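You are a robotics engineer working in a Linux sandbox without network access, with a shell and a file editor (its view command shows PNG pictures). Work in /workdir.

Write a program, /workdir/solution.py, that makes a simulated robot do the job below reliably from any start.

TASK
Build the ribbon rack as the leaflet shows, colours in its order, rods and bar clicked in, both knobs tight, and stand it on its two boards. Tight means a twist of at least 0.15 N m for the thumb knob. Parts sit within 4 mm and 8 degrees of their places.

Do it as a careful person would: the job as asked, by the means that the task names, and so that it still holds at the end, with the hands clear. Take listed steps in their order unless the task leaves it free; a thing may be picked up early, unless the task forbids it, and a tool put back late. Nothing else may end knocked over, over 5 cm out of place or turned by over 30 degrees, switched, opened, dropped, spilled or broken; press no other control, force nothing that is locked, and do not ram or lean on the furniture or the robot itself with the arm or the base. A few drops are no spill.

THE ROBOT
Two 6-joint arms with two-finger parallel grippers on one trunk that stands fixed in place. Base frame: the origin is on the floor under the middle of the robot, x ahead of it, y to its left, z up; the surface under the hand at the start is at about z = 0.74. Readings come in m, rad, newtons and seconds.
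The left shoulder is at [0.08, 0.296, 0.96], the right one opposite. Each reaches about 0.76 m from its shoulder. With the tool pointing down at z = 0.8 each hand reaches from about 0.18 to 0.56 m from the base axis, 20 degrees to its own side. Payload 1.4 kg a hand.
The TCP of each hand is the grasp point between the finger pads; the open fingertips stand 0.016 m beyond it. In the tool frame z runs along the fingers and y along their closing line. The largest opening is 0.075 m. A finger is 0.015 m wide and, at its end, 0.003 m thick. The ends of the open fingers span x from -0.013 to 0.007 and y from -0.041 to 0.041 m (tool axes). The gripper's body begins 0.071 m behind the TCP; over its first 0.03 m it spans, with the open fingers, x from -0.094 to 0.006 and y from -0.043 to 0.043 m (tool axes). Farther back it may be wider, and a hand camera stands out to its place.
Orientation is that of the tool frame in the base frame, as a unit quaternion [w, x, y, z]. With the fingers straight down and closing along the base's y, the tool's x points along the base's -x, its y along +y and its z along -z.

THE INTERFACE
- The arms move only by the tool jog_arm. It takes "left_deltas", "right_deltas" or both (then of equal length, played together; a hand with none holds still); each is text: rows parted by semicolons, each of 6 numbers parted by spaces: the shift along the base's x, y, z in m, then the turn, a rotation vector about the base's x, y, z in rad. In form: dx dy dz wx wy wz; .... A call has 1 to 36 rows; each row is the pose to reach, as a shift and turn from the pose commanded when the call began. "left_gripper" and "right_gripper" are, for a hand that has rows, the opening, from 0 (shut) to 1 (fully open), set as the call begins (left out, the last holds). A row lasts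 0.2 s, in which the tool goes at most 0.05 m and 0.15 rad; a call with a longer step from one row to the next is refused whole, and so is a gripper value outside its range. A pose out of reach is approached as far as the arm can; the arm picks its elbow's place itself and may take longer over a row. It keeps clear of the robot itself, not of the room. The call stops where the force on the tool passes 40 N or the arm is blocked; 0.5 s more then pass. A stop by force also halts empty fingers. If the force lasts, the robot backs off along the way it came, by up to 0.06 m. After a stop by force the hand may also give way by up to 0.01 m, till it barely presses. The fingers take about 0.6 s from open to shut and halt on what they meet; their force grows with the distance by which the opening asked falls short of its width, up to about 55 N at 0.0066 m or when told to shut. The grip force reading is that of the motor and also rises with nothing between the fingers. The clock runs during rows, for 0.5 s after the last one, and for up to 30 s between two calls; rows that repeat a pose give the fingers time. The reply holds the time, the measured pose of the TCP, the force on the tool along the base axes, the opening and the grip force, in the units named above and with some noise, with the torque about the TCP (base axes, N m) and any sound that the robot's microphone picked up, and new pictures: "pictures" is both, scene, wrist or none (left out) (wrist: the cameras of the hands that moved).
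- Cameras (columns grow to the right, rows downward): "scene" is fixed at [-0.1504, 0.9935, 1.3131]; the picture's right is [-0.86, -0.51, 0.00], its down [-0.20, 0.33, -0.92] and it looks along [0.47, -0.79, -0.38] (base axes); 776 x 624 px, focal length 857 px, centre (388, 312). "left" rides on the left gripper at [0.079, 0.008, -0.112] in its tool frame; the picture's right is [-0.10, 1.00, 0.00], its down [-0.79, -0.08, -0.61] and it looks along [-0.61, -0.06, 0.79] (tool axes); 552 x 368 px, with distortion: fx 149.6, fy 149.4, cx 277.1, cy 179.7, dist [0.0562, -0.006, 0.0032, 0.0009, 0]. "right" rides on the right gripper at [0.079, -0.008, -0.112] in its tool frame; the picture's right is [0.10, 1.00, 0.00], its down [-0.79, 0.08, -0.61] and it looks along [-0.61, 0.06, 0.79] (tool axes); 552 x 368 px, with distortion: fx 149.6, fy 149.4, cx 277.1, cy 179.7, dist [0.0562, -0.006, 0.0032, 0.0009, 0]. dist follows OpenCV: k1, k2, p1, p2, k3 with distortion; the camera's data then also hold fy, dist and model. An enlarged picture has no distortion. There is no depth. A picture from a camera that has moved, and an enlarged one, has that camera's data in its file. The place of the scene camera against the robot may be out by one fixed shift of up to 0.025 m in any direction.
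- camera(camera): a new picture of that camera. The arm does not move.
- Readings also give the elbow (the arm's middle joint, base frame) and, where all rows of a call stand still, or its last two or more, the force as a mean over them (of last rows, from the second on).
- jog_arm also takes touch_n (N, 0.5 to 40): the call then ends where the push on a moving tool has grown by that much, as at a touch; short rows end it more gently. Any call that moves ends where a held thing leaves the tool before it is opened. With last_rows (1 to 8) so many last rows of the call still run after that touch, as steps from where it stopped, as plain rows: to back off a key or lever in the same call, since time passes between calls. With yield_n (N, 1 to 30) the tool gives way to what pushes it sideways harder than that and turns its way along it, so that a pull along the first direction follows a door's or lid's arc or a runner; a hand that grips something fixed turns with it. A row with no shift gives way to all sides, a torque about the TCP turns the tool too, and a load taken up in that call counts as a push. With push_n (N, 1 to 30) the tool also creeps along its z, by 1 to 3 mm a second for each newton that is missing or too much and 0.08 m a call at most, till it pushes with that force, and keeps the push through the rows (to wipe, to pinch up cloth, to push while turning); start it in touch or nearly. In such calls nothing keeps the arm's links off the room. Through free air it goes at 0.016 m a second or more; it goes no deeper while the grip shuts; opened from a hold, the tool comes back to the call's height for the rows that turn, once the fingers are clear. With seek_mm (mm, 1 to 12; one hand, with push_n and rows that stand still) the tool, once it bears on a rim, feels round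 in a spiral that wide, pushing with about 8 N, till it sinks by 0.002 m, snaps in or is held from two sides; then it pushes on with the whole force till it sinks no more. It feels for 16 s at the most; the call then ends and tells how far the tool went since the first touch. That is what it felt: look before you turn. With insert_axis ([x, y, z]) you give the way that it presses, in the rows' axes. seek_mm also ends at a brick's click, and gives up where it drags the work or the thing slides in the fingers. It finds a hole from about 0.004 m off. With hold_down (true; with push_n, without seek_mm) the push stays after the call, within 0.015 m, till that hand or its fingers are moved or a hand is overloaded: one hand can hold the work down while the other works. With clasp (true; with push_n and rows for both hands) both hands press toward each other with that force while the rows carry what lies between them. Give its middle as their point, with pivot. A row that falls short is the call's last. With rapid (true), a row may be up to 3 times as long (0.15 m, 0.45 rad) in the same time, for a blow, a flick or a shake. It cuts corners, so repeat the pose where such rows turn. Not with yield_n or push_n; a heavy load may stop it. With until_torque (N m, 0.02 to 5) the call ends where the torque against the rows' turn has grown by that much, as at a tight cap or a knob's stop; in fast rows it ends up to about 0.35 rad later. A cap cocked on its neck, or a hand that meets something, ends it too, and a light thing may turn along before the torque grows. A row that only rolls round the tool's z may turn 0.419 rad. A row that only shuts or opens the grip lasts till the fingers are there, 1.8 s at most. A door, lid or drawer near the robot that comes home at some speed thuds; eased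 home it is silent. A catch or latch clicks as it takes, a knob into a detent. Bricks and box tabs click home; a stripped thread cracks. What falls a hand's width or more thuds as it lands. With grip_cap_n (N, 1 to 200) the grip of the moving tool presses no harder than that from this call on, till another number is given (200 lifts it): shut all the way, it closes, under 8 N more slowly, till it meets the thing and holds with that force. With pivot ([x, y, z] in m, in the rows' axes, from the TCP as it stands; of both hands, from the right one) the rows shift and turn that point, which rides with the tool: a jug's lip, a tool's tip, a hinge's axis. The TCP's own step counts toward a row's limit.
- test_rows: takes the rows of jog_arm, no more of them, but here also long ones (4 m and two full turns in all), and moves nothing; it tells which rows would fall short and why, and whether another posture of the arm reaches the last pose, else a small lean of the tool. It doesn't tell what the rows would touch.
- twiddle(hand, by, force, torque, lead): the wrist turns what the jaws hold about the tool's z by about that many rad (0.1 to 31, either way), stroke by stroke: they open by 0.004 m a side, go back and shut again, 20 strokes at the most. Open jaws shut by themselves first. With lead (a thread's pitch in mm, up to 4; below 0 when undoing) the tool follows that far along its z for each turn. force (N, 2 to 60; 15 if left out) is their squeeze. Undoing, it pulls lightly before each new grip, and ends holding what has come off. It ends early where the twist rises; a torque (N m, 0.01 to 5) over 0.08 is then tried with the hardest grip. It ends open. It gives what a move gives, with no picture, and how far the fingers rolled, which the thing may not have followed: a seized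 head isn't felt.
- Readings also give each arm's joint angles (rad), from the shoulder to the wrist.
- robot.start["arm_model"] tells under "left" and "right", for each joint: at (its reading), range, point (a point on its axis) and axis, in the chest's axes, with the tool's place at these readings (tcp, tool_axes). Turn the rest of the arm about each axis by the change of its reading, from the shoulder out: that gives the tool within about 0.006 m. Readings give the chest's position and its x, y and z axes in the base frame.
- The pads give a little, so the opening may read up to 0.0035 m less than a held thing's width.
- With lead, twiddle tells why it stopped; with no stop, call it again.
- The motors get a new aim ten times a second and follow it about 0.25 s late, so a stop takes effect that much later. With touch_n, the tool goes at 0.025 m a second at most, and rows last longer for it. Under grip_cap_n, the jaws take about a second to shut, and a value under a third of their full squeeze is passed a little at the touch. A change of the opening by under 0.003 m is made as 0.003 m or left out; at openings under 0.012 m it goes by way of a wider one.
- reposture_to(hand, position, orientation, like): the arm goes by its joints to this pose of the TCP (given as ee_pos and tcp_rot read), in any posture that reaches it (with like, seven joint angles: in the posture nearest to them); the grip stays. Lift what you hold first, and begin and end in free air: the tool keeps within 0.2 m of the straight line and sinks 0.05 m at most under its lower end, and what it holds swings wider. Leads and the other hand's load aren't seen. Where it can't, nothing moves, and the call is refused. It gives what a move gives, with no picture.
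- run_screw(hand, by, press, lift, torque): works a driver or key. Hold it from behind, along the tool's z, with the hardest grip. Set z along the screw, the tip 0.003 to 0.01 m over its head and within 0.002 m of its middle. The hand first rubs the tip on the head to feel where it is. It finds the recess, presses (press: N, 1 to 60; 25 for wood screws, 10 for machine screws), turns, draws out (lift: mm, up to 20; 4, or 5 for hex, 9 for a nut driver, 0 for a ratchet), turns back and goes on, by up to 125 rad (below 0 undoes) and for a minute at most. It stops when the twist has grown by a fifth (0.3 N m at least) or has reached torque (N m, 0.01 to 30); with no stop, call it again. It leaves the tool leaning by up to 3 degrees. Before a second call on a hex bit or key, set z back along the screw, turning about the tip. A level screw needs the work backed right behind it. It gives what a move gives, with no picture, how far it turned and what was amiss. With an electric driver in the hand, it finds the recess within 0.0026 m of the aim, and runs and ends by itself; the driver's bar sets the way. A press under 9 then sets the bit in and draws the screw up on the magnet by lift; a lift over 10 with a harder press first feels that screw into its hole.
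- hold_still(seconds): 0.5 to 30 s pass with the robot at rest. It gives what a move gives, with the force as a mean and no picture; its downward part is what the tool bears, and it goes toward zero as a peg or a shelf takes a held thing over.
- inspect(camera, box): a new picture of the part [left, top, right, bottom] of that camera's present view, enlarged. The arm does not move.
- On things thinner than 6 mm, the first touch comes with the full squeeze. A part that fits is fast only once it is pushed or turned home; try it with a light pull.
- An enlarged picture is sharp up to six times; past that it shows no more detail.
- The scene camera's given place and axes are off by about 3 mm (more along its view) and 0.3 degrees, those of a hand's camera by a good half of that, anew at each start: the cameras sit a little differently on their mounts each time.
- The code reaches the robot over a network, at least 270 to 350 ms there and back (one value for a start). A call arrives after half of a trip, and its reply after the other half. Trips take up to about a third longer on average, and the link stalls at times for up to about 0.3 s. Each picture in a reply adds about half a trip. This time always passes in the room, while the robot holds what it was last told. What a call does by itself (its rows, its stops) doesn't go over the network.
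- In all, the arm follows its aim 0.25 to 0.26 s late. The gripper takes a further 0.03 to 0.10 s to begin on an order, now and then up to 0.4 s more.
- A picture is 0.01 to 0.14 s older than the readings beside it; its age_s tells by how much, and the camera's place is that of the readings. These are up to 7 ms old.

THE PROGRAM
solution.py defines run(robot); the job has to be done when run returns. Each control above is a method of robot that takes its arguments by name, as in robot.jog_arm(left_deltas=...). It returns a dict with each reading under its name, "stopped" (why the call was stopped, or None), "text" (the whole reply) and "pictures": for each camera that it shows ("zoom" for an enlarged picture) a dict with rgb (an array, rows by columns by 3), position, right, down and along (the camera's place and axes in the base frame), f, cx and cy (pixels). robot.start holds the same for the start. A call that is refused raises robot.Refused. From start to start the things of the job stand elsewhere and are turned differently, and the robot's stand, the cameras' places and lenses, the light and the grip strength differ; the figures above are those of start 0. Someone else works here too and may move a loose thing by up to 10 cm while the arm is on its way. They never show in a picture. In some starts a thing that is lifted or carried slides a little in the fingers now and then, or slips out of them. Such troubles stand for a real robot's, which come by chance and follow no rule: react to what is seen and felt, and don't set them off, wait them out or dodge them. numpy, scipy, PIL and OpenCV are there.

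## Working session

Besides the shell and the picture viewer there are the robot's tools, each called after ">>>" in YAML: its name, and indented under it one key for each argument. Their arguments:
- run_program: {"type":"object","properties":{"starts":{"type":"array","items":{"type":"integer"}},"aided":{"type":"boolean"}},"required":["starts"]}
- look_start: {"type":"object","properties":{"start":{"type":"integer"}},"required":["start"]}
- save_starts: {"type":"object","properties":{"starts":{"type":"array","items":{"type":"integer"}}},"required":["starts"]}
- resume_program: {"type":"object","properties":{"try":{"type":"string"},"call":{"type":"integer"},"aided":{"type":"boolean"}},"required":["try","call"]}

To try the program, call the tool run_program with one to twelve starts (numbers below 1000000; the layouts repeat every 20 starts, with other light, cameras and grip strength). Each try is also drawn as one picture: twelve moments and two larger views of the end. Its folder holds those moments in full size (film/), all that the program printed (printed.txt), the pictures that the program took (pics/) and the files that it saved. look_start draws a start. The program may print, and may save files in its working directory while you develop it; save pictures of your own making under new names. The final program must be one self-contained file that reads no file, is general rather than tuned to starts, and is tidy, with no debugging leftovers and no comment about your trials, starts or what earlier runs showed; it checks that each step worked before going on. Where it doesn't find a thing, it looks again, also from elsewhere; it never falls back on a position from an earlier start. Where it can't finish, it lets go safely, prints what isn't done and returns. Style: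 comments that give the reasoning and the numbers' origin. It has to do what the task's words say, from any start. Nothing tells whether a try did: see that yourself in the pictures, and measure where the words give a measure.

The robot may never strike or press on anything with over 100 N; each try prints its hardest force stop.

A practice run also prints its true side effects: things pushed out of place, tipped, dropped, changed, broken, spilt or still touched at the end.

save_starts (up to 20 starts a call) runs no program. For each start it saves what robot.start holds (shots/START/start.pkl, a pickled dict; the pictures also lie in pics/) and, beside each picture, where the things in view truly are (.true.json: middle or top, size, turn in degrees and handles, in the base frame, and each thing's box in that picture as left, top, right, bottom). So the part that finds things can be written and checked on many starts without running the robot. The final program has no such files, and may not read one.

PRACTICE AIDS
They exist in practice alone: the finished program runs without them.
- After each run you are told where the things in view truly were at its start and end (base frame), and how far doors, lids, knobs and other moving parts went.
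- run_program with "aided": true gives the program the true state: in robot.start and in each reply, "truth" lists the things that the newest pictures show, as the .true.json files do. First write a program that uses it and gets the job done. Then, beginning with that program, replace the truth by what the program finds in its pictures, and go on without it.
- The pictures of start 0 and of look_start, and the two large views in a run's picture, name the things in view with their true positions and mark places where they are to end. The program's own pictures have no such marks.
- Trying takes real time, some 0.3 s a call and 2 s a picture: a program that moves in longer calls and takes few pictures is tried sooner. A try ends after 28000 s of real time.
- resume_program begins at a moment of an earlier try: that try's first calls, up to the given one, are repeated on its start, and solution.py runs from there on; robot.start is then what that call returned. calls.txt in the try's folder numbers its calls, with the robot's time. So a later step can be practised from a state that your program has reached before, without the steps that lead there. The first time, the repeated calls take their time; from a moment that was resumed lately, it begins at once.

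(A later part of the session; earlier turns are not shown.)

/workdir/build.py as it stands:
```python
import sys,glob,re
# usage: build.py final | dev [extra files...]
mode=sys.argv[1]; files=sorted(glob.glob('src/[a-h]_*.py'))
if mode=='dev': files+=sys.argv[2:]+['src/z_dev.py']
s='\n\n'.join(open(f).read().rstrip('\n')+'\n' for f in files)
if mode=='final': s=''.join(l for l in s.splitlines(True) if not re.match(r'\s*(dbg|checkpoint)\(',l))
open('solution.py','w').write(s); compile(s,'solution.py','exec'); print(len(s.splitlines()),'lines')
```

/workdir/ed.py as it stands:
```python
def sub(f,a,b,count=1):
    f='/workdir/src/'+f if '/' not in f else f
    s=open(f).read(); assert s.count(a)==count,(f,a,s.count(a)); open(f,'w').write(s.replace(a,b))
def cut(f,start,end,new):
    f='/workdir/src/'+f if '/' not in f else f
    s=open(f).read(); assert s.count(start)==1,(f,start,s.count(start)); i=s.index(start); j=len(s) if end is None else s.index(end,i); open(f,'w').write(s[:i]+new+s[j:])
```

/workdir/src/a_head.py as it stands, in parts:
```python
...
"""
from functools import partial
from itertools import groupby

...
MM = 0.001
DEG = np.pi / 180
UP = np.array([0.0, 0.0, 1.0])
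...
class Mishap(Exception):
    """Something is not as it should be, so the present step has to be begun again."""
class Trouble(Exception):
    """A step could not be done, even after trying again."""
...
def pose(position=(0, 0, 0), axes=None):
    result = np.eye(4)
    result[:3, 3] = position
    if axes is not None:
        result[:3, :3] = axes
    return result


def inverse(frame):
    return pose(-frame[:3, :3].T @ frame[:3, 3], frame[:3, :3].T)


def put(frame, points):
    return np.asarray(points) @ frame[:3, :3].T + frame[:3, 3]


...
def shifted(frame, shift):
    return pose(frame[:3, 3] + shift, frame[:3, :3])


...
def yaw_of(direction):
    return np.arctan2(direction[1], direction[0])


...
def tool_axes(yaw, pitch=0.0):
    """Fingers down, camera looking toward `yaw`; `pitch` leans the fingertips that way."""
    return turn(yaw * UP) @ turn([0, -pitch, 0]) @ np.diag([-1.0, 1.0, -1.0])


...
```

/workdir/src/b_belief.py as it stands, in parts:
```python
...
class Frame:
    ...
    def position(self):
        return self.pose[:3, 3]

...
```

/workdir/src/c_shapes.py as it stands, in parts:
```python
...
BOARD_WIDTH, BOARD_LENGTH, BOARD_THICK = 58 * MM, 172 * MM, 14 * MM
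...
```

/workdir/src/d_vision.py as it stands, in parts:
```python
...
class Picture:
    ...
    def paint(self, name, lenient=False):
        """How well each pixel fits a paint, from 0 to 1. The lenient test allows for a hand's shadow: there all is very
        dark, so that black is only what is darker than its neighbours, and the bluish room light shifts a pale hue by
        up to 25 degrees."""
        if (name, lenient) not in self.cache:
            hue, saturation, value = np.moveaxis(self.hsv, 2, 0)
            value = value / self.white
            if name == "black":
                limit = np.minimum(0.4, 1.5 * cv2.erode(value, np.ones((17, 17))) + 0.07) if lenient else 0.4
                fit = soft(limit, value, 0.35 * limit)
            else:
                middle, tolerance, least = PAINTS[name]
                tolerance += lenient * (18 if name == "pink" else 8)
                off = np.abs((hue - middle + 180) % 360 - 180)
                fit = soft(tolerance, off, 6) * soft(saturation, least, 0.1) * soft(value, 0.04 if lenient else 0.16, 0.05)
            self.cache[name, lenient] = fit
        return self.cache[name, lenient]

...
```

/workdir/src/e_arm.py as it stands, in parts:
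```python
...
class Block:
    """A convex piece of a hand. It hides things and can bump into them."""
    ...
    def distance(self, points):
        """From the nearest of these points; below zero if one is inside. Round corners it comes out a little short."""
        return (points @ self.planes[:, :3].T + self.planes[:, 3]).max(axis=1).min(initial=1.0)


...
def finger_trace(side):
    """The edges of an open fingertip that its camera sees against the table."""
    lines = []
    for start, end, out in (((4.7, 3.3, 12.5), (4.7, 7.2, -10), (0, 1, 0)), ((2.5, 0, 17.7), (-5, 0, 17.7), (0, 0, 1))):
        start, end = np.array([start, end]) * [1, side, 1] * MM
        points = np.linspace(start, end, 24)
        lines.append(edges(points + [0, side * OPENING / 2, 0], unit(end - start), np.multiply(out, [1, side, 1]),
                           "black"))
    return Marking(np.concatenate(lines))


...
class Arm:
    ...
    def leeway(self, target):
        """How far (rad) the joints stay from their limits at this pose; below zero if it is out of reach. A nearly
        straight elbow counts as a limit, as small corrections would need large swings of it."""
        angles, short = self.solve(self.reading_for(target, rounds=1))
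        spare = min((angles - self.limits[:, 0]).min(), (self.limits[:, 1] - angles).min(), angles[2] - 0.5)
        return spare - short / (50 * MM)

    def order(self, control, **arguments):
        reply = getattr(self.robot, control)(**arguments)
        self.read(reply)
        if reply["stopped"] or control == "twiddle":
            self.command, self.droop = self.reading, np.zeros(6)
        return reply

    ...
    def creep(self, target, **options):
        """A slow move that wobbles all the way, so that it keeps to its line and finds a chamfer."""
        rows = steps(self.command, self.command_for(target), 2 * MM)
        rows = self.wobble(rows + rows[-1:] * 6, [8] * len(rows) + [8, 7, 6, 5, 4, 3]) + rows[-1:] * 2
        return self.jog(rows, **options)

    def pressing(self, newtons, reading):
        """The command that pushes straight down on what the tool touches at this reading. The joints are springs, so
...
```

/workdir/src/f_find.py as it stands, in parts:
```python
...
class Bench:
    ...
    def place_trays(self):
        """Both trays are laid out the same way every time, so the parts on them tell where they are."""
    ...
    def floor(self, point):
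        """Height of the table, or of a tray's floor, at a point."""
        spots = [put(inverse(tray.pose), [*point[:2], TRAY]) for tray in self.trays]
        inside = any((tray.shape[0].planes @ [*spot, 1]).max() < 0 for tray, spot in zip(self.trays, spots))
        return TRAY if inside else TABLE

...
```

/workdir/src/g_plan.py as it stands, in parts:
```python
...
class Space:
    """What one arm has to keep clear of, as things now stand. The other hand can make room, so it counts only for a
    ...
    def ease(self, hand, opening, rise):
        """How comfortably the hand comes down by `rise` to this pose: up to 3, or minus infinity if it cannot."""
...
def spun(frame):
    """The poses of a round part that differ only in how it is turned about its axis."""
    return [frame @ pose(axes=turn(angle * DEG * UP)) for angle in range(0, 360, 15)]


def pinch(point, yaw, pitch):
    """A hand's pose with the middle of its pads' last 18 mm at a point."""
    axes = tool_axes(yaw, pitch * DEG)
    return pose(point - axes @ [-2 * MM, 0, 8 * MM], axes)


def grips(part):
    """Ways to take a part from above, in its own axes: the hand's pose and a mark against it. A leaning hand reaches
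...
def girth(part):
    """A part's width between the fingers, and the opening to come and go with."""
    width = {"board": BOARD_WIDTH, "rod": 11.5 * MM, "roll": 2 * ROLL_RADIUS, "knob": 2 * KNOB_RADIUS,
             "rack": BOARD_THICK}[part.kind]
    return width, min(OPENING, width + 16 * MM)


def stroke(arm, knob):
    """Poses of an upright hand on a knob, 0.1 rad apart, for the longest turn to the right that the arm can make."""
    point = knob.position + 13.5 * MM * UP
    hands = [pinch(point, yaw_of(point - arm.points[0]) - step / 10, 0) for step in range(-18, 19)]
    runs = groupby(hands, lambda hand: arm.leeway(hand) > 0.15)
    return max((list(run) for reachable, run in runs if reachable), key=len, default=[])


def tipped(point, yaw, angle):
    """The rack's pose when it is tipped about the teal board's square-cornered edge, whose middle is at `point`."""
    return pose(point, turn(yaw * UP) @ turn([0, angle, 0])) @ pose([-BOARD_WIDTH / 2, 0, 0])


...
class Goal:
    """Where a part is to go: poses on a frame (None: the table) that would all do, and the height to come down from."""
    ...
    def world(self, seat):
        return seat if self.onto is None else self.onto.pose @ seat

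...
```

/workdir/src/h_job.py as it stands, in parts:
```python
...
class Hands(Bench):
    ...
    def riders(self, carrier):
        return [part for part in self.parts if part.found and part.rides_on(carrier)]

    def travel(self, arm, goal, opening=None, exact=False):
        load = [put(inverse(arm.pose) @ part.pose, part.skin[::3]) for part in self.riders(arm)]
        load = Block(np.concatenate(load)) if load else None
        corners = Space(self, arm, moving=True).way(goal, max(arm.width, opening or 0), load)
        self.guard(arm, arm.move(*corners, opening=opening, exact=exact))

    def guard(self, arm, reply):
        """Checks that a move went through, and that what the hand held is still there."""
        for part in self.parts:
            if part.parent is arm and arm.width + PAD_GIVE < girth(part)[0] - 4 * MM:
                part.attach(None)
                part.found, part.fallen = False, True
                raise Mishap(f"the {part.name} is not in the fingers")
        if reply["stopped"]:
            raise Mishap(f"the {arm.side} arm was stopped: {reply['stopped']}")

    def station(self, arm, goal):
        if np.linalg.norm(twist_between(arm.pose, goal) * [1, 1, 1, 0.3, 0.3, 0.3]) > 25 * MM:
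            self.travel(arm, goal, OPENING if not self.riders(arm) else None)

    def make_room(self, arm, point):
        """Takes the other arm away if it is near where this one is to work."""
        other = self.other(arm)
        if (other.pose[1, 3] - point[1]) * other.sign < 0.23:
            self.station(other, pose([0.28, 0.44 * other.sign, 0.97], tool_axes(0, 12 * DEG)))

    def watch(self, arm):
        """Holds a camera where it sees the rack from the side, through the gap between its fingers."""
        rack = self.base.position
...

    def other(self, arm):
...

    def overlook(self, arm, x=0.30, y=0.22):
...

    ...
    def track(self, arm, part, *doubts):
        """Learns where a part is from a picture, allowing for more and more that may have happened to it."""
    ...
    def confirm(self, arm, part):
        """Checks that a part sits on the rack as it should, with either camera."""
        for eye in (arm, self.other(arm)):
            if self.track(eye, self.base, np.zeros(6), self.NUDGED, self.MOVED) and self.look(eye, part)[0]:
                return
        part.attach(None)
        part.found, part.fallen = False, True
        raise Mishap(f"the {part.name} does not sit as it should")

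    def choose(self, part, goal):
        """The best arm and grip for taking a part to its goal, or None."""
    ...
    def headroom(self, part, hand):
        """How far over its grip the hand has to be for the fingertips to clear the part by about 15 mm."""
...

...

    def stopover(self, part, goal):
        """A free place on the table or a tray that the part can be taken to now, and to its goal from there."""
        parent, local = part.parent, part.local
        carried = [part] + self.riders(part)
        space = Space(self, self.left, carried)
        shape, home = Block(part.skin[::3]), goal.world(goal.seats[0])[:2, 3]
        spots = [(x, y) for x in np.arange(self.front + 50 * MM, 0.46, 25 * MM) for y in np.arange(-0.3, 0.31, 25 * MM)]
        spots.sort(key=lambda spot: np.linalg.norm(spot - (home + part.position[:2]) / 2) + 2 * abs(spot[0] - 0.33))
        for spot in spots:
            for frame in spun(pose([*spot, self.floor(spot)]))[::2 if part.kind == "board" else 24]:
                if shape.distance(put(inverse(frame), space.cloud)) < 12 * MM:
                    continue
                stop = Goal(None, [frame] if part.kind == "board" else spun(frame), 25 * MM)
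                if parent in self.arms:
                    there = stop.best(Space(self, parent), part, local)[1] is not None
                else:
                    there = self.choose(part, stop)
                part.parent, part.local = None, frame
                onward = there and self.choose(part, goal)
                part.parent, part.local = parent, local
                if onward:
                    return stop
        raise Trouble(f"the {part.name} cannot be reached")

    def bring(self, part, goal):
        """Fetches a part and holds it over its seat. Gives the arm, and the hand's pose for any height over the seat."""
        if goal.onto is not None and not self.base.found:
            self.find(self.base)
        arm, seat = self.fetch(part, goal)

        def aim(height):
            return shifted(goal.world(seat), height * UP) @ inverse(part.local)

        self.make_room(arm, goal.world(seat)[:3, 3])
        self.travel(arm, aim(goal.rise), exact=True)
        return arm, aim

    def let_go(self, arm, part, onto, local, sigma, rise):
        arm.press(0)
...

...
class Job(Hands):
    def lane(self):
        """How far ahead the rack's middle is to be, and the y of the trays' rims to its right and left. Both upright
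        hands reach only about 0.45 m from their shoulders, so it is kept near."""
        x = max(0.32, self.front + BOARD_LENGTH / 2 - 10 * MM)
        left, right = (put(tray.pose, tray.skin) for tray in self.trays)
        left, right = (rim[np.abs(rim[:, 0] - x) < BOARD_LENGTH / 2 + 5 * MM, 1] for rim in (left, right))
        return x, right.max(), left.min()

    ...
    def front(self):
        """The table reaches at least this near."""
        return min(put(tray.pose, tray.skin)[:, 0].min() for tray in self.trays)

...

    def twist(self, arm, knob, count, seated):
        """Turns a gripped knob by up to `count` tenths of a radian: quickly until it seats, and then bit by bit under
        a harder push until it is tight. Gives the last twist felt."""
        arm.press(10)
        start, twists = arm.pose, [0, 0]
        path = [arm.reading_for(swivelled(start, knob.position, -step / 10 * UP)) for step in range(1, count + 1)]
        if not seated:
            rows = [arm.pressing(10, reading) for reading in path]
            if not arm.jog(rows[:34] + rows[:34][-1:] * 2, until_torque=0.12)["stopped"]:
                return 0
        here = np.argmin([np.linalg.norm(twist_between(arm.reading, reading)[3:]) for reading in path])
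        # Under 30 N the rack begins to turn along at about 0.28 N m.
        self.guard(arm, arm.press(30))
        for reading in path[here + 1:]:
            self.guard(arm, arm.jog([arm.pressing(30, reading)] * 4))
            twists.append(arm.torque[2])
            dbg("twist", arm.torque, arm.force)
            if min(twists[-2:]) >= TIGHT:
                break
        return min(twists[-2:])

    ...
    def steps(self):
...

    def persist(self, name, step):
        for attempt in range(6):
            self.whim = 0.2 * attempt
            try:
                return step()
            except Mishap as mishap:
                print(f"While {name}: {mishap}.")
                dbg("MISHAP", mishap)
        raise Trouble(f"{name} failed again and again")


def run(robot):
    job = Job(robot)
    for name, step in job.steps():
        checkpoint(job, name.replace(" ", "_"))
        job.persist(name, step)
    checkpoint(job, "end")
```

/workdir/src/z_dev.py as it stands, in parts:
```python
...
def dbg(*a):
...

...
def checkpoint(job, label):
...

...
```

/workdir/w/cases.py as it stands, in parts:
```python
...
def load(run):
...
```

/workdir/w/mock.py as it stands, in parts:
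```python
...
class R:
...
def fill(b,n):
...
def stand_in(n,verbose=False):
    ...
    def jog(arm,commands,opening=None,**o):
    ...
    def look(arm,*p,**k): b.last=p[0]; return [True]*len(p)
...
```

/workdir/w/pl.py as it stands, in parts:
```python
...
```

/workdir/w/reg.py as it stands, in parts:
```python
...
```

```bash
cd /workdir && cat w/cases.py w/dump.py w/mock.py; ls w/cases; cat runs/023_start2/calls.txt | head -5; ls runs/023_start2 | grep -v '^ck\|^v[0-9]'
```

```text
import sys,pickle,glob,os,numpy as np
sys.path.insert(0,'/workdir'); sys.path.insert(0,'/workdir/w')
from mock import *
B=Job(R(0)); ALL=B.parts+[p for a in B.arms for p in a.fingers+[a.body,a.tips]]+[B.plate]
S.DEV.save=False
def runs(): return sorted(os.path.basename(f)[:-4] for f in glob.glob('/workdir/w/cases/*.pkl'))
def load(run):
    return pickle.load(open(f'/workdir/w/cases/{run}.pkl','rb')),pickle.load(open(f'/workdir/runs/{run}/log.pkl','rb'))
class Cam:
    def __init__(s,p): s.pose=p; s.position=p[:3,3]
    def sway(s,p): return 0
def setup(c,log):
    for p,(P,par,sunk,_) in zip(ALL,c['state']):
        p.parent=ALL[par] if par>=0 else None; p.sunk=sunk
        p.local=inverse(c['state'][par][0])@P if par>=0 else P
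    data=list(S._unpack(log[c['n']][2])['pictures'].values())[0]
    return Picture(data,Cam(c['cam']),c['gains']),ALL[c['part']],[p for p,s in zip(ALL,c['state']) if s[3]]
def match(c,log):
    pic,part,others=setup(c,log)
    B.belief.cov=c['spread']-np.diag(Match.FLOOR**2); Match.sway=lambda s:np.eye(6); S.DEV.overlay=None; S.DEV.trace.clear()
    return Match(pic,part,others,c['search']),pic
# replays a run with its own solution.py and stores every match as a light case
import sys,pickle,os,importlib.util,numpy as np,cv2
sys.path.insert(0,'/workdir'); import replay
run=sys.argv[1]
spec=importlib.util.spec_from_file_location('solution',f'/workdir/runs/{run}/solution.py'); S=importlib.util.module_from_spec(spec); spec.loader.exec_module(S)
cases=[]; job=[None]
bi=S.Bench.__init__
def binit(s,r): bi(s,r); job[0]=s
S.Bench.__init__=binit
mi=S.Match.__init__
def init(s,picture,part,others,search=None):
    b=job[0]; allp=b.parts+[p for a in b.arms for p in a.fingers+[a.body,a.tips]]+[b.plate]
    st=[(p.pose.copy(),allp.index(p.parent) if p.parent in allp else -1 if p.parent is None else -2,p.sunk,p in others) for p in allp]
    mi(s,picture,part,others,search)
    arm=b.left if picture.camera is b.left.camera else b.right
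    cases.append(dict(n=S.DEV.pic,side=arm.side,gains=arm.gains,cam=picture.camera.pose.copy(),state=st,part=allp.index(part),name=part.name,held=part.parent is arm,spread=s.spread,search=search,q=s.quality,count=s.count,twist=s.twist,surprise=getattr(s,'surprise',0)))
S.Match.__init__=init
import glob
log=pickle.load(open(f'/workdir/runs/{run}/log.pkl','rb')); S.DEV.save=False
for ck in sorted(glob.glob(f'/workdir/runs/{run}/ck*.pkl')):
    fake=replay.Fake(S,log); j,label=S.restore(ck,S._Robot(fake)); job[0]=j; fake.i=S.DEV.n; S.DEV.log.clear()
    for name,step in j.steps():
        if name.replace(' ','_')==label:
            try: j.persist(name,step)
            except (replay.End,Exception) as e: print(run,label,str(e)[:60])
os.makedirs('/workdir/w/cases',exist_ok=True); pickle.dump(cases,open(f'/workdir/w/cases/{run}.pkl','wb')); print(run,len(cases))
# offline kinematic stand-in: true poses from the saved layouts, perfect looks
import sys,pickle,numpy as np
sys.path.insert(0,'/workdir'); sys.path.insert(0,'/workdir/w')
import replay, lay
S=replay.load(); globals().update({k:v for k,v in vars(S).items() if not k.startswith('__')})
class R:
    class Refused(Exception): pass
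    def __init__(s,n): s.start=pickle.load(open(f'/workdir/shots/{n}/start.pkl','rb'))
def fill(b,n):
    L=lay.layout(n)
    def P(t,z): return pose([*t['centre'][:2],z],turn(t['yaw']*DEG*UP))
    b.base.local=P(L['rack end board'][0],TABLE); b.lid.local=P(L['closing board'][0],TRAY); b.bar.local=P(L['guide bar'][0],.758)
    for r,t in zip(b.rods,sorted(L['reel rod'],key=lambda t:-t['centre'][1])): r.local=P(t,.758)
    for r,t in zip(b.knobs,L['thumb knob']): r.local=P(t,t['foot_top_z'][0])
    Rr=sorted(L['ribbon roll'],key=lambda t:t['centre'][0])
    for i,pair in enumerate((('blue','yellow'),('red','purple'),('green','pink'),('black','orange'))):
        for c,t in zip(pair,sorted(Rr[2*i:2*i+2],key=lambda t:t['centre'][1])):
            b.rolls[c].local=P(t,TRAY)
            if abs(t['size'][2]-ROLL_HEIGHTS[c])>1e-4: print('layout',n,'colour order differs',c)
    for p in b.parts: p.found=True
    return L
def stand_in(n,verbose=False):
    S.DEV.save=False; S.DEV.trace.clear()
    b=Job(R(n)); fill(b,n)
    def jog(arm,commands,opening=None,**o):
        arm.command=arm.reading=commands[-1]; arm.angles=arm.solve(arm.reading)[0]
        worst=min(arm.leeway(c) for c in commands)
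        if worst<0 and not o.get('free'): S.dbg('LEEWAY %.2f'%worst)
        if opening is not None: arm.width=opening if opening>0 else girth(b.last)[0]-MM
        for f,s in zip(arm.fingers,(1,-1)): f.local=pose([0,s*arm.width/2,0])
        arm.correct(0); return {'stopped':None,'text':'snap'}
    Arm.jog=jog; Arm.press=lambda arm,*a,**k:{'stopped':None,'text':'snap'}
    def look(arm,*p,**k): b.last=p[0]; return [True]*len(p)
    b.look=look
    for arm in b.arms: arm.move(pose([0.30, 0.22 * arm.sign, 0.99], tool_axes(0, 12 * DEG)))
    b.survey=b.place_trays; Job.twist=lambda j,arm,knob,*a,**k:(setattr(knob,'local',pose((SPAN+BOARD_THICK)*UP)),0.3)[1]
    return b
018_start0.pkl
018_start4.pkl
018_start6.pkl
023_start18.pkl
023_start2.pkl
023_start5.pkl
023_start9.pkl
1 1.8 s jog_arm
2 2.3 s inspect
3 5.5 s jog_arm
4 5.9 s inspect
5 6.5 s camera
calls.txt
film
film.png
log.pkl
pics
printed.txt
solution.py
trace.txt
```

```bash
cd /workdir/w && cat > slides.py <<'E'
import pickle,glob,numpy as np,os
np.set_printoptions(precision=1,suppress=True,linewidth=200)
for f in sorted(glob.glob('cases/*.pkl')):
    C=pickle.load(open(f,'rb')); out=[]
    for c in C:
        if c['held'] and c['q']>.6 and c['name']!='fingertips':
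            d=np.linalg.norm(c['twist'][:3])*1e3; a=np.degrees(np.linalg.norm(c['twist'][3:]))
            if d>1.8 or a>2.5: out.append('%d %s %.1fmm %.1f° s%.1f'%(c['n'],c['name'],d,a,c['surprise']))
    print(os.path.basename(f),*out,sep='\n   ')
E
python slides.py; python pl.py v 18 | head -70
```

```text
018_start0.pkl
   141 rod 1.9mm 1.1° s2.5
018_start4.pkl
018_start6.pkl
   208 blue roll 6.2mm 0.6° s7.5
   209 blue roll 6.4mm 0.4° s1.3
   309 black roll 1.9mm 1.1° s2.4
   392 closing board 3.6mm 0.7° s3.6
023_start18.pkl
023_start2.pkl
   47 guide bar 2.4mm 0.8° s1.8
   120 rod 1.9mm 0.6° s1.6
   150 purple roll 2.1mm 0.2° s1.5
   253 pink roll 2.0mm 0.1° s1.5
   614 rack 2.5mm 2.3° s1.2
023_start5.pkl
   312 black roll 2.0mm 0.2° s1.5
023_start9.pkl
   52 guide bar 1.8mm 0.8° s1.5
   305 black roll 1.8mm 1.2° s2.4
   648 rack 2.8mm 2.2° s1.2
finding the parts
laying the teal board
   [0] choose teal board 4.87 left [557. -45. 760.] yaw -49 pitch 38
clicking the guide bar into the bar hole
   [0] choose guide bar 6.88 right [ 526. -184.  824.] yaw -26 pitch 22
   [0] feel guide bar [0. 0.] [0.53 0.73] [-0.53 -0.73  0.  ]
   [0] proud -1.0000000000000009
clicking the rod into the middle hole
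   [0] choose rod 6.59 right [ 527. -241.  824.] yaw 4 pitch 32
   [0] feel rod [0. 0.] [0.61 0.66] [-0.61 -0.66  0.  ]
   [0] proud -1.0000000000000009
clicking the rod into the far hole
   [0] choose rod 6.49 right [ 531. -296.  824.] yaw 4 pitch 32
   [0] feel rod [0. 0.] [0.68 0.59] [-0.68 -0.59  0.  ]
   [0] proud -0.9999999999998899
putting on the purple roll
   [0] choose purple roll 6.56 left [395. 236. 765.] yaw -9 pitch 18
   [0] feel purple roll [0. 0.] [ 0.66 -0.61] [-0.66  0.61  0.  ]
   [0] roll at [ 0.  0. 36.] wanted 36.00000000000003
putting on the red roll
   [0] choose red roll 6.59 left [403. 154. 765.] yaw -24 pitch 18
   [0] feel red roll [0. 0.] [ 0.59 -0.68] [-0.59  0.68  0.  ]
   [0] roll at [ 0. -0. 36.] wanted 36.00000000000003
putting on the blue roll
   [0] choose blue roll 6.55 left [322. 146. 765.] yaw -24 pitch 18
   [0] feel blue roll [0. 0.] [ 0.66 -0.61] [-0.66  0.61  0.  ]
   [0] roll at [ 0. -0. 36.] wanted 36.000000000000014
putting on the orange roll
   [0] choose orange roll 6.56 left [558. 252. 765.] yaw 6 pitch 18
   [0] feel orange roll [0. 0.] [ 0.59 -0.68] [-0.59  0.68  0.  ]
   [0] roll at [ 0. -0. 36.] wanted 36.00000000000002
putting on the pink roll
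   [0] choose pink roll 6.56 left [476. 245. 765.] yaw -9 pitch 18
   [0] feel pink roll [0. 0.] [ 0.66 -0.61] [-0.66  0.61 -0.  ]
   [0] roll at [ 0.  0. 50.] wanted 50.0
putting on the yellow roll
   [0] choose yellow roll 6.53 left [314. 230. 765.] yaw -39 pitch 18
   [0] feel yellow roll [0. 0.] [ 0.59 -0.68] [-0.59  0.68  0.  ]
   [0] roll at [ 0.  0. 40.] wanted 40.0
putting on the black roll
   [0] choose black roll 6.55 left [565. 169. 765.] yaw -9 pitch 28
   [0] feel black roll [0. 0.] [ 0.66 -0.61] [-0.66  0.61  0.  ]
   [0] roll at [ 0. -0. 72.] wanted 72.00000000000001
putting on the green roll
   [0] choose green roll 6.82 left [485. 162. 765.] yaw -24 pitch 18
   [0] feel green roll [0. 0.] [ 0.59 -0.68] [-0.59  0.68 -0.  ]
   [0] roll at [ 0.  0. 64.] wanted 64.0
putting on the closing board
   [0] choose closing board 6.51 right [ 362. -215.  765.] yaw 4 pitch 10
   [0] feel closing board [0. 0.] [0.6  0.67] [-0.6  -0.67  0.  ]
   [0] feel closing board [0. 0.] [0.6  0.67] [-0.6  -0.67  0.  ]
   [0] lid at [  0.  -0. 104.]
putting a knob on the far rod
   [0] choose knob 6.37 right [ 392. -270.  765.] yaw 11 pitch 12
   [0] feel knob [0. 0.] [0.68 0.59] [-0.68 -0.59 -0.  ]
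tightening the far knob
   [0] stroke 37 gap 4.000000000000002
   [0] tight, gap -1.734723475976807e-15
putting a knob on the middle rod
   [0] choose knob 5.96 right [ 408. -315.  765.] yaw -88 pitch 12
   [0] feel knob [0. 0.] [0.61 0.67] [-0.61 -0.67  0.  ]
tightening the middle knob
   [0] stroke 37 gap 4.000000000000002
   [0] tight, gap -1.734723475976807e-15
standing the rack up
   [0] lean 8.0
18 20s [342.  70.] l38 r22 r32 r32 l18 l18 l18 l18 l18 l18 l28 l18 r10 r12 r12
```

```bash
cd /workdir && grep -n "=====\|stroke\|REFUSED\|twist\|tight" runs/023_start18/trace.txt | tail -50 | cut -c1-170; grep "took teal" runs/023_start18/trace.txt | tail -2;  grep "took teal" runs/023_start18/trace.txt | sed -n '3,8p'
```

```text
1:[0] ===== finding_the_parts t 0 cpu 0
41:[22] ===== laying_the_teal_board t 6 cpu 3
67:[41] ===== clicking_the_guide_bar_into_the_bar_hole t 68 cpu 4
120:[70] ===== clicking_the_rod_into_the_middle_hole t 145 cpu 7
183:[106] ===== clicking_the_rod_into_the_far_hole t 242 cpu 9
246:[137] ===== putting_on_the_purple_roll t 314 cpu 11
305:[164] ===== putting_on_the_red_roll t 388 cpu 14
360:[189] ===== putting_on_the_blue_roll t 449 cpu 17
417:[214] ===== putting_on_the_orange_roll t 510 cpu 20
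471:[237] ===== putting_on_the_pink_roll t 566 cpu 22
533:[267] ===== putting_on_the_yellow_roll t 645 cpu 25
603:[302] ===== putting_on_the_black_roll t 729 cpu 30
658:[325] ===== putting_on_the_green_roll t 780 cpu 33
726:[357] ===== putting_on_the_closing_board t 845 cpu 36
795:[383] ===== putting_a_knob_on_the_far_rod t 910 cpu 39
857:[408] ===== tightening_the_far_knob t 964 cpu 42
866:[414] stroke 15 gap 4.2226723562609045
878:[423] stroke 15 gap 4.037843489384877
890:[432] stroke 15 gap 3.936437784206366
902:[441] stroke 14 gap 3.6399962777537276
914:[450] stroke 13 gap 3.236696637079246
926:[459] stroke 13 gap 3.11753055096131
938:[468] stroke 13 gap 2.834204482693515
950:[477] stroke 13 gap 2.7316646451014237
962:[486] stroke 12 gap 2.824270609865771
974:[495] stroke 12 gap 2.692442862325171
987:[505] stroke 12 gap 2.4200316022468926
1000:[516] stroke 12 gap 1.678826558502015
1012:[525] stroke 11 gap 1.6313599088120228
1024:[534] stroke 11 gap 1.5434687383592531
1036:[543] stroke 11 gap 1.4604655258229053
1051:[555] stroke 12 gap 1.0356169160081596
1064:[565] stroke 11 gap 0.9020905357152702
1076:[574] stroke 11 gap 0.9284002551053615
1088:[583] stroke 11 gap 0.5777328563305855
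1100:[592] stroke 10 gap 0.7148440608458189
1112:[601] stroke 10 gap 0.6987267556773074
1124:[610] stroke 10 gap 0.7379587282003424
1136:[619] stroke 10 gap -0.05244235919971314
1141:[623] twist [-0.08  0.16  0.13] [ 0.6 -0.4 29.5]
1143:[624] twist [-0.05  0.16  0.11] [ 1.1 -0.3 28.4]
1155:[633] stroke 9 gap 0.0867079573671891
1158:[636] jog_arm REFUSED row 1 steps farther than a row can; nothing moved
1168:  File "solution.py", line 1586, in tighten
1169:    twist = self.twist(arm, knob, len(hands) - 1, seated=twist > 0.1)
1170:  File "solution.py", line 1617, in twist
[616]       took teal board [352.8   0.6 740.2] yaw -87.8 tilt 0.2
[628]       took teal board [353.    3.6 740.2] yaw -88.4 tilt 0.2
[25]       took teal board [554.4 -32.2 740.1] yaw -139.0 tilt 0.1
[29]       took teal board [554.7 -32.4 740.2] yaw -138.9 tilt 0.1
[33]       took teal board [549.7 -29.1 754.6] yaw -138.7 tilt 1.6
[35]       took teal board [339.6  -7.  762.5] yaw -89.9 tilt 0.8
[41]       took teal board [339.4 -10.4 740. ] yaw -90.2 tilt 0.0
[54]       took teal board [338.  -10.7 740.1] yaw -90.5 tilt 0.0
```

```bash
cd /workdir/w && cat > st.py <<'E'
from mock import *
b=stand_in(18)
for y in (-0.03,-0.01,0.0,0.02):
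  for pitch in (0,5,10,15):
    row=[]
    for x in np.arange(0.36,0.47,0.01):
        best=0
        for arm in b.arms:
            point=np.array([x,y,0.74+0.12+0.0135])
            hands=[pinch(point, yaw_of(point - arm.points[0]) - step / 10, pitch) for step in range(-18, 19)]
            best=max(best,max((len(list(r)) for ok,r in groupby(hands,lambda h:arm.leeway(h)>.15) if ok),default=0))
        row.append(best)
    print(y,pitch,row)
for n in range(20):
    b=Job(R(n)); fill(b,n); b.place_trays(); print(n,'front %.0f'%(b.front*1e3),np.round(np.array(b.lane())*1e3),end=' | ')
E
python st.py
```

```text
-0.03 0 [37, 37, 37, 37, 37, 37, 16, 11, 9, 6, 4]
-0.03 5 [37, 37, 37, 37, 37, 37, 37, 37, 37, 37, 11]
-0.03 10 [37, 37, 37, 37, 37, 37, 37, 37, 37, 37, 35]
-0.03 15 [37, 37, 37, 37, 37, 37, 37, 37, 37, 35, 33]
-0.01 0 [37, 37, 37, 37, 37, 13, 10, 8, 5, 3, 2]
-0.01 5 [37, 37, 37, 37, 37, 37, 37, 37, 17, 7, 0]
-0.01 10 [37, 37, 37, 37, 37, 37, 37, 37, 37, 33, 27]
-0.01 15 [37, 37, 37, 37, 37, 37, 37, 35, 33, 31, 29]
0.0 0 [37, 37, 37, 37, 13, 10, 8, 6, 4, 2, 0]
0.0 5 [37, 37, 37, 37, 37, 37, 37, 37, 9, 0, 0]
0.0 10 [37, 37, 37, 37, 37, 37, 37, 37, 33, 29, 0]
0.0 15 [37, 37, 37, 37, 37, 37, 37, 35, 33, 29, 27]
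0.02 0 [37, 37, 37, 37, 37, 37, 12, 9, 7, 5, 3]
0.02 5 [37, 37, 37, 37, 37, 37, 37, 37, 37, 14, 4]
0.02 10 [37, 37, 37, 37, 37, 37, 37, 37, 37, 37, 31]
0.02 15 [37, 37, 37, 37, 37, 37, 37, 37, 35, 33, 31]
0 front 226 [320. -98. 147.] | 1 front 239 [ 320. -196.   35.] | 2 front 263 [ 339. -137.  103.] | 3 front 227 [320. -43. 196.] | 4 front 212 [320. -59. 125.] | 5 front 169 [ 320. -201.   30.] | 6 front 165 [ 320. -122.  126.] | 7 front 164 [ 320. -101.  140.] | 8 front 221 [320. -55. 140.] | 9 front 171 [ 320. -149.   88.] | 10 front 182 [ 320. -135.   67.] | 11 front 180 [ 320. -215.   30.] | 12 front 215 [ 320. -159.   66.] | 13 front 216 [ 320. -143.   87.] | 14 front 184 [ 320. -153.  120.] | 15 front 214 [ 320. -112.  159.] | 16 front 180 [320. -98. 166.] | 17 front 228 [ 320. -165.  121.] | 18 front 266 [ 342. -157.   92.] | 19 front 178 [ 320. -122.  119.] | 
```

```bash
cd /workdir && cat ed.py && cat > w/e2.py <<'E'
import sys; sys.path.insert(0,'/workdir')
from ed import *
sub('d_vision','''            if name == "black":
                limit = np.minimum(0.4, 1.5 * cv2.erode(value, np.ones((17, 17))) + 0.07) if lenient else 0.4
''','''            if name in ("black", "finger"):
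                limit = 0.4
                if lenient and name == "black":
                    limit = np.minimum(limit, 1.5 * cv2.erode(value, np.ones((17, 17))) + 0.07)
''')
sub('e_arm','''np.multiply(out, [1, side, 1]),
                           "black"))''','''np.multiply(out, [1, side, 1]),
                           "finger"))''')
sub('e_arm','''if reply["stopped"] or control == "twiddle":''','''if reply["stopped"]:''')
cut('g_plan','def stroke(arm, knob):','def tipped(','''def stroke(arm, knob):
    """Poses of a hand on a knob, 0.1 rad apart, for the longest turn to the right that the arm can make. An upright
    hand feels the twist best; one that leans a little reaches some 35 mm farther."""
    point, runs = knob.position + 13.5 * MM * UP, []
    for pitch in (0, 6):
        hands = [pinch(point, yaw_of(point - arm.points[0]) - step / 10, pitch) for step in range(-18, 19)]
        runs += [list(run) for reachable, run in groupby(hands, lambda hand: arm.leeway(hand) > 0.15) if reachable]
    return max(runs, key=len, default=[])


''')
sub('h_job','x = max(0.32, self.front + BOARD_LENGTH / 2 - 10 * MM)','x = max(0.32, self.front + BOARD_LENGTH / 2 - 35 * MM)')
sub('h_job','"""The table reaches at least this near."""','"""x of the trays\' near ends. The table reaches at least 30 mm nearer."""')
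sub('h_job','''twist = self.twist(arm, knob,''','''twist = self.screw(arm, knob,''')
sub('h_job','''def twist(self, arm, knob, count, seated):''','''def screw(self, arm, knob, count, seated):''')
sub('h_job','''for step in range(1, count + 1)]
        if not seated:
            rows = [arm.pressing(10, reading) for reading in path]
            if not arm.jog(rows[:34] + rows[:34][-1:] * 2, until_torque=0.12)["stopped"]:''','''for step in range(count + 1)]
        if not seated:
            rows = [arm.pressing(10, reading) for reading in path[1:35]]
            if not arm.jog(rows + rows[-1:] * 2, until_torque=0.12)["stopped"]:''')
sub('h_job','''self.guard(arm, arm.jog([arm.pressing(30, reading)] * 4))''','''rows = steps(arm.command, arm.pressing(30, reading), 30 * MM)
            self.guard(arm, arm.jog(rows + rows[-1:] * 3))''')
sub('h_job','''        for eye in (arm, self.other(arm)):
            if self.track(eye, self.base, np.zeros(6), self.NUDGED, self.MOVED) and self.look(eye, part)[0]:
                return
''','''        for count, eye in enumerate([arm, self.other(arm)] * 2):
            if count == 2:
                self.watch(eye)
            elif count == 3:
                self.overlook(eye, self.base.position[0] - 0.04, 0.14)
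            if self.track(eye, self.base, np.zeros(6), self.NUDGED, self.MOVED) and self.look(eye, part)[0]:
                return
''')
cut('h_job','    def stopover(self, part, goal):','    def bring(','''    def free_places(self, part, near, rests):
        """Poses of a part on the table or a tray, clear of all else, the nearest to a point first. `rests` are its
        poses on a floor at the origin."""
        cloud, shape = Space(self, self.left, [part] + self.riders(part)).cloud, Block(part.skin[::3])
        spots = [(x, y) for x in np.arange(self.front + 50 * MM, 0.46, 25 * MM) for y in np.arange(-0.3, 0.31, 25 * MM)]
        for spot in sorted(spots, key=lambda spot: np.linalg.norm(spot - near[:2]) + 2 * abs(spot[0] - 0.33)):
            for rest in rests:
                frame = shifted(rest, [*spot, self.floor(spot)])
                if shape.distance(put(inverse(frame), cloud)) > 12 * MM:
                    yield frame

    def stopover(self, part, goal):
        """A free place that the part can be taken to now, and to its goal from there."""
        parent, local = part.parent, part.local
        halfway = (goal.world(goal.seats[0])[:3, 3] + part.position) / 2
        for frame in self.free_places(part, halfway, spun(pose())[::2 if part.kind == "board" else 24]):
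            stop = Goal(None, [frame] if part.kind == "board" else spun(frame), 25 * MM)
            if parent in self.arms:
                there = stop.best(Space(self, parent), part, local)[1] is not None
            else:
                there = self.choose(part, stop)
            part.parent, part.local = None, frame
            onward = there and self.choose(part, goal)
            part.parent, part.local = parent, local
            if onward:
                return stop
        raise Trouble(f"the {part.name} cannot be reached")

    def put_by(self, part):
        """Frees a hand of a part that may lie anyhow in its fingers, by lowering it until it touches."""
        arm = part.parent
        space, rest = Space(self, arm), pose(axes=part.pose[:3, :3])
        rest[2, 3] = -put(rest, part.skin)[:, 2].min()
        for frame in self.free_places(part, part.position, [rest]):
            hand = frame @ inverse(part.local)
            if space.ease(hand, girth(part)[1], 25 * MM) > -np.inf:
                self.make_room(arm, hand[:3, 3])
                self.travel(arm, shifted(hand, 25 * MM * UP))
                arm.creep(shifted(hand, -3 * MM * UP), touch_n=4)
                self.let_go(arm, part, None, frame, self.MOVED, self.headroom(part, arm.pose))
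                part.found, part.fallen = False, True
                return
        raise Mishap(f"there is no room to put the {part.name} down")

    def withdraw(self):
        """Puts down what is still held, and takes both hands up and away."""
        for arm in self.arms:
            with suppress(Mishap, self.robot.Refused):
                for part in self.parts:
                    if part.parent is arm:
                        self.put_by(part)
                self.park(arm)

''')
sub('h_job','''            self.station(other, pose([0.28, 0.44 * other.sign, 0.97], tool_axes(0, 12 * DEG)))
''','''            self.park(other)

    def park(self, arm):
        self.station(arm, pose([0.28, 0.44 * arm.sign, 0.97], tool_axes(0, 12 * DEG)))
''')
sub('a_head','from functools import partial\n','from contextlib import suppress\nfrom functools import partial\n')
cut('h_job','    def persist(self, name, step):',None,'''    def persist(self, name, step):
        """Tries a step until it works, with ever more chance in the choice of grips."""
        for attempt in range(8):
            self.whim = 0.2 * attempt
            try:
                # A new grip may help where the old one keeps failing. A rod would topple if it were put down.
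                for part in self.parts:
                    if attempt % 4 == 3 and part.parent in self.arms and part.kind in ("board", "roll", "knob"):
                        self.put_by(part)
                return step()
            except (Mishap, self.robot.Refused) as mishap:
                print(f"While {name}: {mishap}.")
                dbg("MISHAP", mishap)
        raise Trouble(f"{name} failed again and again")


def run(robot):
    job = Job(robot)
    undone = list(job.steps())
    try:
        while undone:
            checkpoint(job, undone[0][0].replace(" ", "_"))
            job.persist(*undone[0])
            del undone[0]
        print("The rack is built and stands on its boards.")
    except Trouble as trouble:
        print(f"Giving up, as {trouble}. Not done: {'; '.join(name for name, _ in undone)}.")
    checkpoint(job, "end")
    job.withdraw()
''')
E
python w/e2.py && python build.py dev && sed -i 's/Job.twist=/Job.screw=/' w/mock.py && cd w && python reg.py fingert | head
```

```text
def sub(f,a,b,count=1):
    f='/workdir/src/'+f if '/' not in f else f
    s=open(f).read(); assert s.count(a)==count,(f,a,s.count(a)); open(f,'w').write(s.replace(a,b))
def cut(f,start,end,new):
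    f='/workdir/src/'+f if '/' not in f else f
    s=open(f).read(); assert s.count(start)==1,(f,start,s.count(start)); i=s.index(start); j=len(s) if end is None else s.index(end,i); open(f,'w').write(s[:i]+new+s[j:])Traceback (most recent call last):
  File "/workdir/w/e2.py", line 3, in <module>
    sub('d_vision','''            if name == "black":
    ~~~^^^^^^^^^^^^^^^^^^^^^^^^^^^^^^^^^^^^^^^^^^^^^^
                    limit = np.minimum(0.4, 1.5 * cv2.erode(value, np.ones((17, 17))) + 0.07) if lenient else 0.4
                    ^^^^^^^^^^^^^^^^^^^^^^^^^^^^^^^^^^^^^^^^^^^^^^^^^^^^^^^^^^^^^^^^^^^^^^^^^^^^^^^^^^^^^^^^^^^^^
    ...<3 lines>...
                        limit = np.minimum(limit, 1.5 * cv2.erode(value, np.ones((17, 17))) + 0.07)
                        ^^^^^^^^^^^^^^^^^^^^^^^^^^^^^^^^^^^^^^^^^^^^^^^^^^^^^^^^^^^^^^^^^^^^^^^^^^^
    ''')
    ^^^^
  File "/workdir/ed.py", line 3, in sub
    s=open(f).read(); assert s.count(a)==count,(f,a,s.count(a)); open(f,'w').write(s.replace(a,b))
      ~~~~^^^
FileNotFoundError: [Errno 2] No such file or directory: '/workdir/src/d_vision'
```

```bash
cd /workdir && sed -i "s#f='/workdir/src/'+f if '/' not in f else f#f='/workdir/src/'+f.removesuffix('.py')+'.py' if '/' not in f else f#" ed.py && python w/e2.py && python build.py dev && sed -i 's/Job.twist=/Job.screw=/' w/mock.py && cd w && python reg.py fingert | head -5; python reg.py teal | cut -c1-150 | head -50
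```

```text
1864 lines
fingertips     1    1 old [1. 1. 1.] new [0. 0. 0.] fails 0 1 surprise>2 0 0
023_start18 2 fingertips 1 q 1.00>0.00 d 1.8mm 0.2deg n 50 s 1.3>0.0
teal board     0  785 old [0.41 0.66 0.82] new [0.4  0.66 0.82] fails 33 34 surprise>2 41 39
teal board     1   14 old [0.62 0.66 0.88] new [0.63 0.65 0.86] fails 0 0 surprise>2 0 0
018_start0 426 teal board 0 q 0.91>0.91 d 0.7mm 0.2deg n 45 s 0.9>0.4
023_start18 29 teal board 0 q 0.63>0.59 d 0.1mm 0.0deg n 336 s 0.4>0.5
023_start18 337 teal board 0 q 0.61>0.60 d 0.7mm 0.2deg n 364 s 1.2>0.6
023_start2 6 teal board 0 q 0.74>0.76 d 1.8mm 0.3deg n 255 s 1.5>1.7
023_start9 569 teal board 0 q 0.91>0.96 d 0.6mm 0.1deg n 198 s 0.7>0.4
```

```bash
cd /workdir/w && cat vw.py; python vw.py 1 023_start18:2:fingertips; diff <(sed -n '/def paint(/,/def grain/p' ../runs/023_start18/solution.py) <(sed -n '/def paint(/,/def grain/p' ../solution.py); grep -n "finger" ../solution.py | head -20
```

```text
from cases import *
tiles=[]; cache={}
for a in sys.argv[2:]:
    r,n,name=a.split(':'); 
    if r not in cache: cache[r]=load(r)
    C,log=cache[r]
    c=[c for c in C if c['n']==int(n) and name in c['name']][0]; m,pic=match(c,log); im=S.DEV.overlay
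    im=(255*(im/255.)**.7).astype(np.uint8)
    cv2.putText(im,'%s q%.2f>%.2f'%(a,c['q'],m.quality),(2,14),0,.5,(255,255,0)); tiles.append(im)
k=int(sys.argv[1]); tiles+=[tiles[0]*0]*(-len(tiles)%k)
cv2.imwrite('m.png',np.vstack([np.hstack(tiles[i:i+k]) for i in range(0,len(tiles),k)])[...,::-1])
1,3c1,5
<     def paint(self, name, slack=0):
<         """How well each pixel fits a paint, from 0 to 1, with so many more degrees of hue allowed."""
<         if (name, slack) not in self.cache:
---
>     def paint(self, name, lenient=False):
>         """How well each pixel fits a paint, from 0 to 1. The lenient test allows for a hand's shadow: there all is very
>         dark, so that black is only what is darker than its neighbours, and the bluish room light shifts a pale hue by
>         up to 25 degrees."""
>         if (name, lenient) not in self.cache:
5,6c7,12
<             if name == "black":
<                 fit = soft(0.4 * self.white, value, 0.15 * self.white)
---
>             value = value / self.white
>             if name in ("black", "finger"):
>                 limit = 0.4
>                 if lenient and name == "black":
>                     limit = np.minimum(limit, 1.5 * cv2.erode(value, np.ones((17, 17))) + 0.07)
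>                 fit = soft(limit, value, 0.35 * limit)
8a15
>                 tolerance += lenient * (18 if name == "pink" else 8)
10,12c17,19
<                 fit = soft(tolerance + slack, off, 6) * soft(saturation, least, 0.1) * soft(value, 0.16 * self.white, 0.05)
<             self.cache[name, slack] = fit
<         return self.cache[name, slack]
---
>                 fit = soft(tolerance, off, 6) * soft(saturation, least, 0.1) * soft(value, 0.04 if lenient else 0.16, 0.05)
>             self.cache[name, lenient] = fit
>         return self.cache[name, lenient]
5:the parts are, how they lie in the fingers and how each arm's readings err.
119:    """Fingers down, camera looking toward `yaw`; `pitch` leans the fingertips that way."""
479:            if name in ("black", "finger"):
702:# A finger on the +y or -y side, from its pad outward. Its shape is traced from the hand's own pictures.
707:def finger_trace(side):
708:    """The edges of an open fingertip that its camera sees against the table."""
714:                           "finger"))
722:# The rest of a hand: the palm with the fingers' rails, the wrist with its motor, and the camera.
751:        self.fingers = [Part(belief, "hand", "finger", FINGERS[sign], "black") for sign in (1, -1)]
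753:        self.tips = Part(belief, "hand", "fingertips", [finger_trace(1), finger_trace(-1)], "black")
754:        for part in self.fingers + [self.body, self.tips]:
780:        for finger, sign in zip(self.fingers, (1, -1)):
781:            finger.local = pose([0, sign * self.width / 2, 0])
983:        hands = [part for arm in self.arms for part in arm.fingers + [arm.body]]
1104:        """Clearance to spare for the fingers and for the rest of the hand."""
1105:        fingers = min(self.gap(block, hand @ pose([0, side * opening / 2, 0]))
1107:        return fingers - self.FINGER_GAP, min(self.gap(block, hand) for block in BODY) - self.BODY_GAP
1117:                fingers, body = np.min([self.room(end, opening) for end in ends], axis=0)
1119:                if min(fingers, body) > 0 and not screens(PLATE.planes - [0, 0, 0, 5 * MM], eye, tip)[0]:
1120:                    self.known[key] = np.minimum([leeway / 0.5, fingers / (5 * MM), body / (12 * MM)], 1).sum()
```

View /workdir/w/m.png

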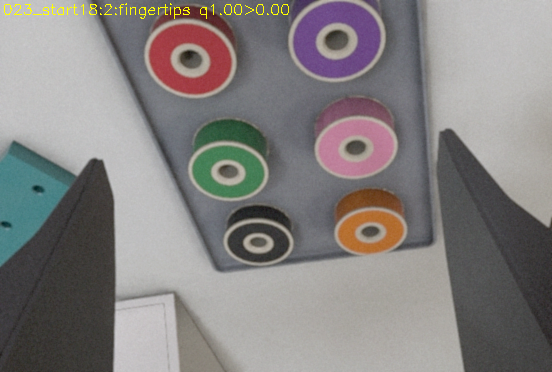

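```bash
cd /workdir && grep -H "match fingertips" runs/0{1,2}*/trace.txt | cut -c1-160
```

```text
runs/010_start14/trace.txt:[2]     match fingertips q 1.00 n 62 s 2.3 mm [-3.7  0.6  4.4] deg [ 0.1 -0.2 -0. ] f 661
runs/010_start14/trace.txt:[4]     match fingertips q 1.00 n 56 s 1.6 mm [-0.2 -0.  -0.3] deg [-0.1 -0.3  0.1] f 662
runs/013_start14/trace.txt:[2]     match fingertips q 1.00 n 62 s 2.3 mm [-3.7  0.6  4.4] deg [ 0.1 -0.2 -0. ] f 661
runs/013_start14/trace.txt:[4]     match fingertips q 1.00 n 56 s 1.6 mm [-0.2 -0.  -0.2] deg [-0.1 -0.3  0.1] f 662
runs/014_start0/trace.txt:[2]     match fingertips unseen 9
runs/014_start0/trace.txt:[4]     match fingertips unseen 9
runs/014_start14/trace.txt:[2]     match fingertips unseen 9
runs/014_start14/trace.txt:[4]     match fingertips unseen 9
runs/015_start0/trace.txt:[2]     match fingertips unseen 9
runs/015_start0/trace.txt:[4]     match fingertips unseen 9
runs/015_start14/trace.txt:[2]     match fingertips unseen 9
runs/015_start14/trace.txt:[4]     match fingertips unseen 9
runs/018_start0/trace.txt:[2]     match fingertips unseen 9
runs/018_start0/trace.txt:[4]     match fingertips unseen 9
runs/018_start4/trace.txt:[2]     match fingertips unseen 8
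runs/018_start4/trace.txt:[4]     match fingertips unseen 8
runs/018_start6/trace.txt:[2]     match fingertips unseen 9
runs/018_start6/trace.txt:[4]     match fingertips unseen 8
runs/023_start18/trace.txt:[2]     match fingertips q 1.00 n 50 s 1.3 mm [-1.8 -0.8  1.2] deg [ 0.  -0.2 -0.1] f 661
runs/023_start18/trace.txt:[4]     match fingertips unseen 9
runs/023_start2/trace.txt:[2]     match fingertips unseen 9
runs/023_start2/trace.txt:[4]     match fingertips unseen 7
runs/023_start5/trace.txt:[2]     match fingertips unseen 9
runs/023_start5/trace.txt:[4]     match fingertips unseen 8
runs/023_start9/trace.txt:[2]     match fingertips unseen 9
runs/023_start9/trace.txt:[4]     match fingertips unseen 9
```

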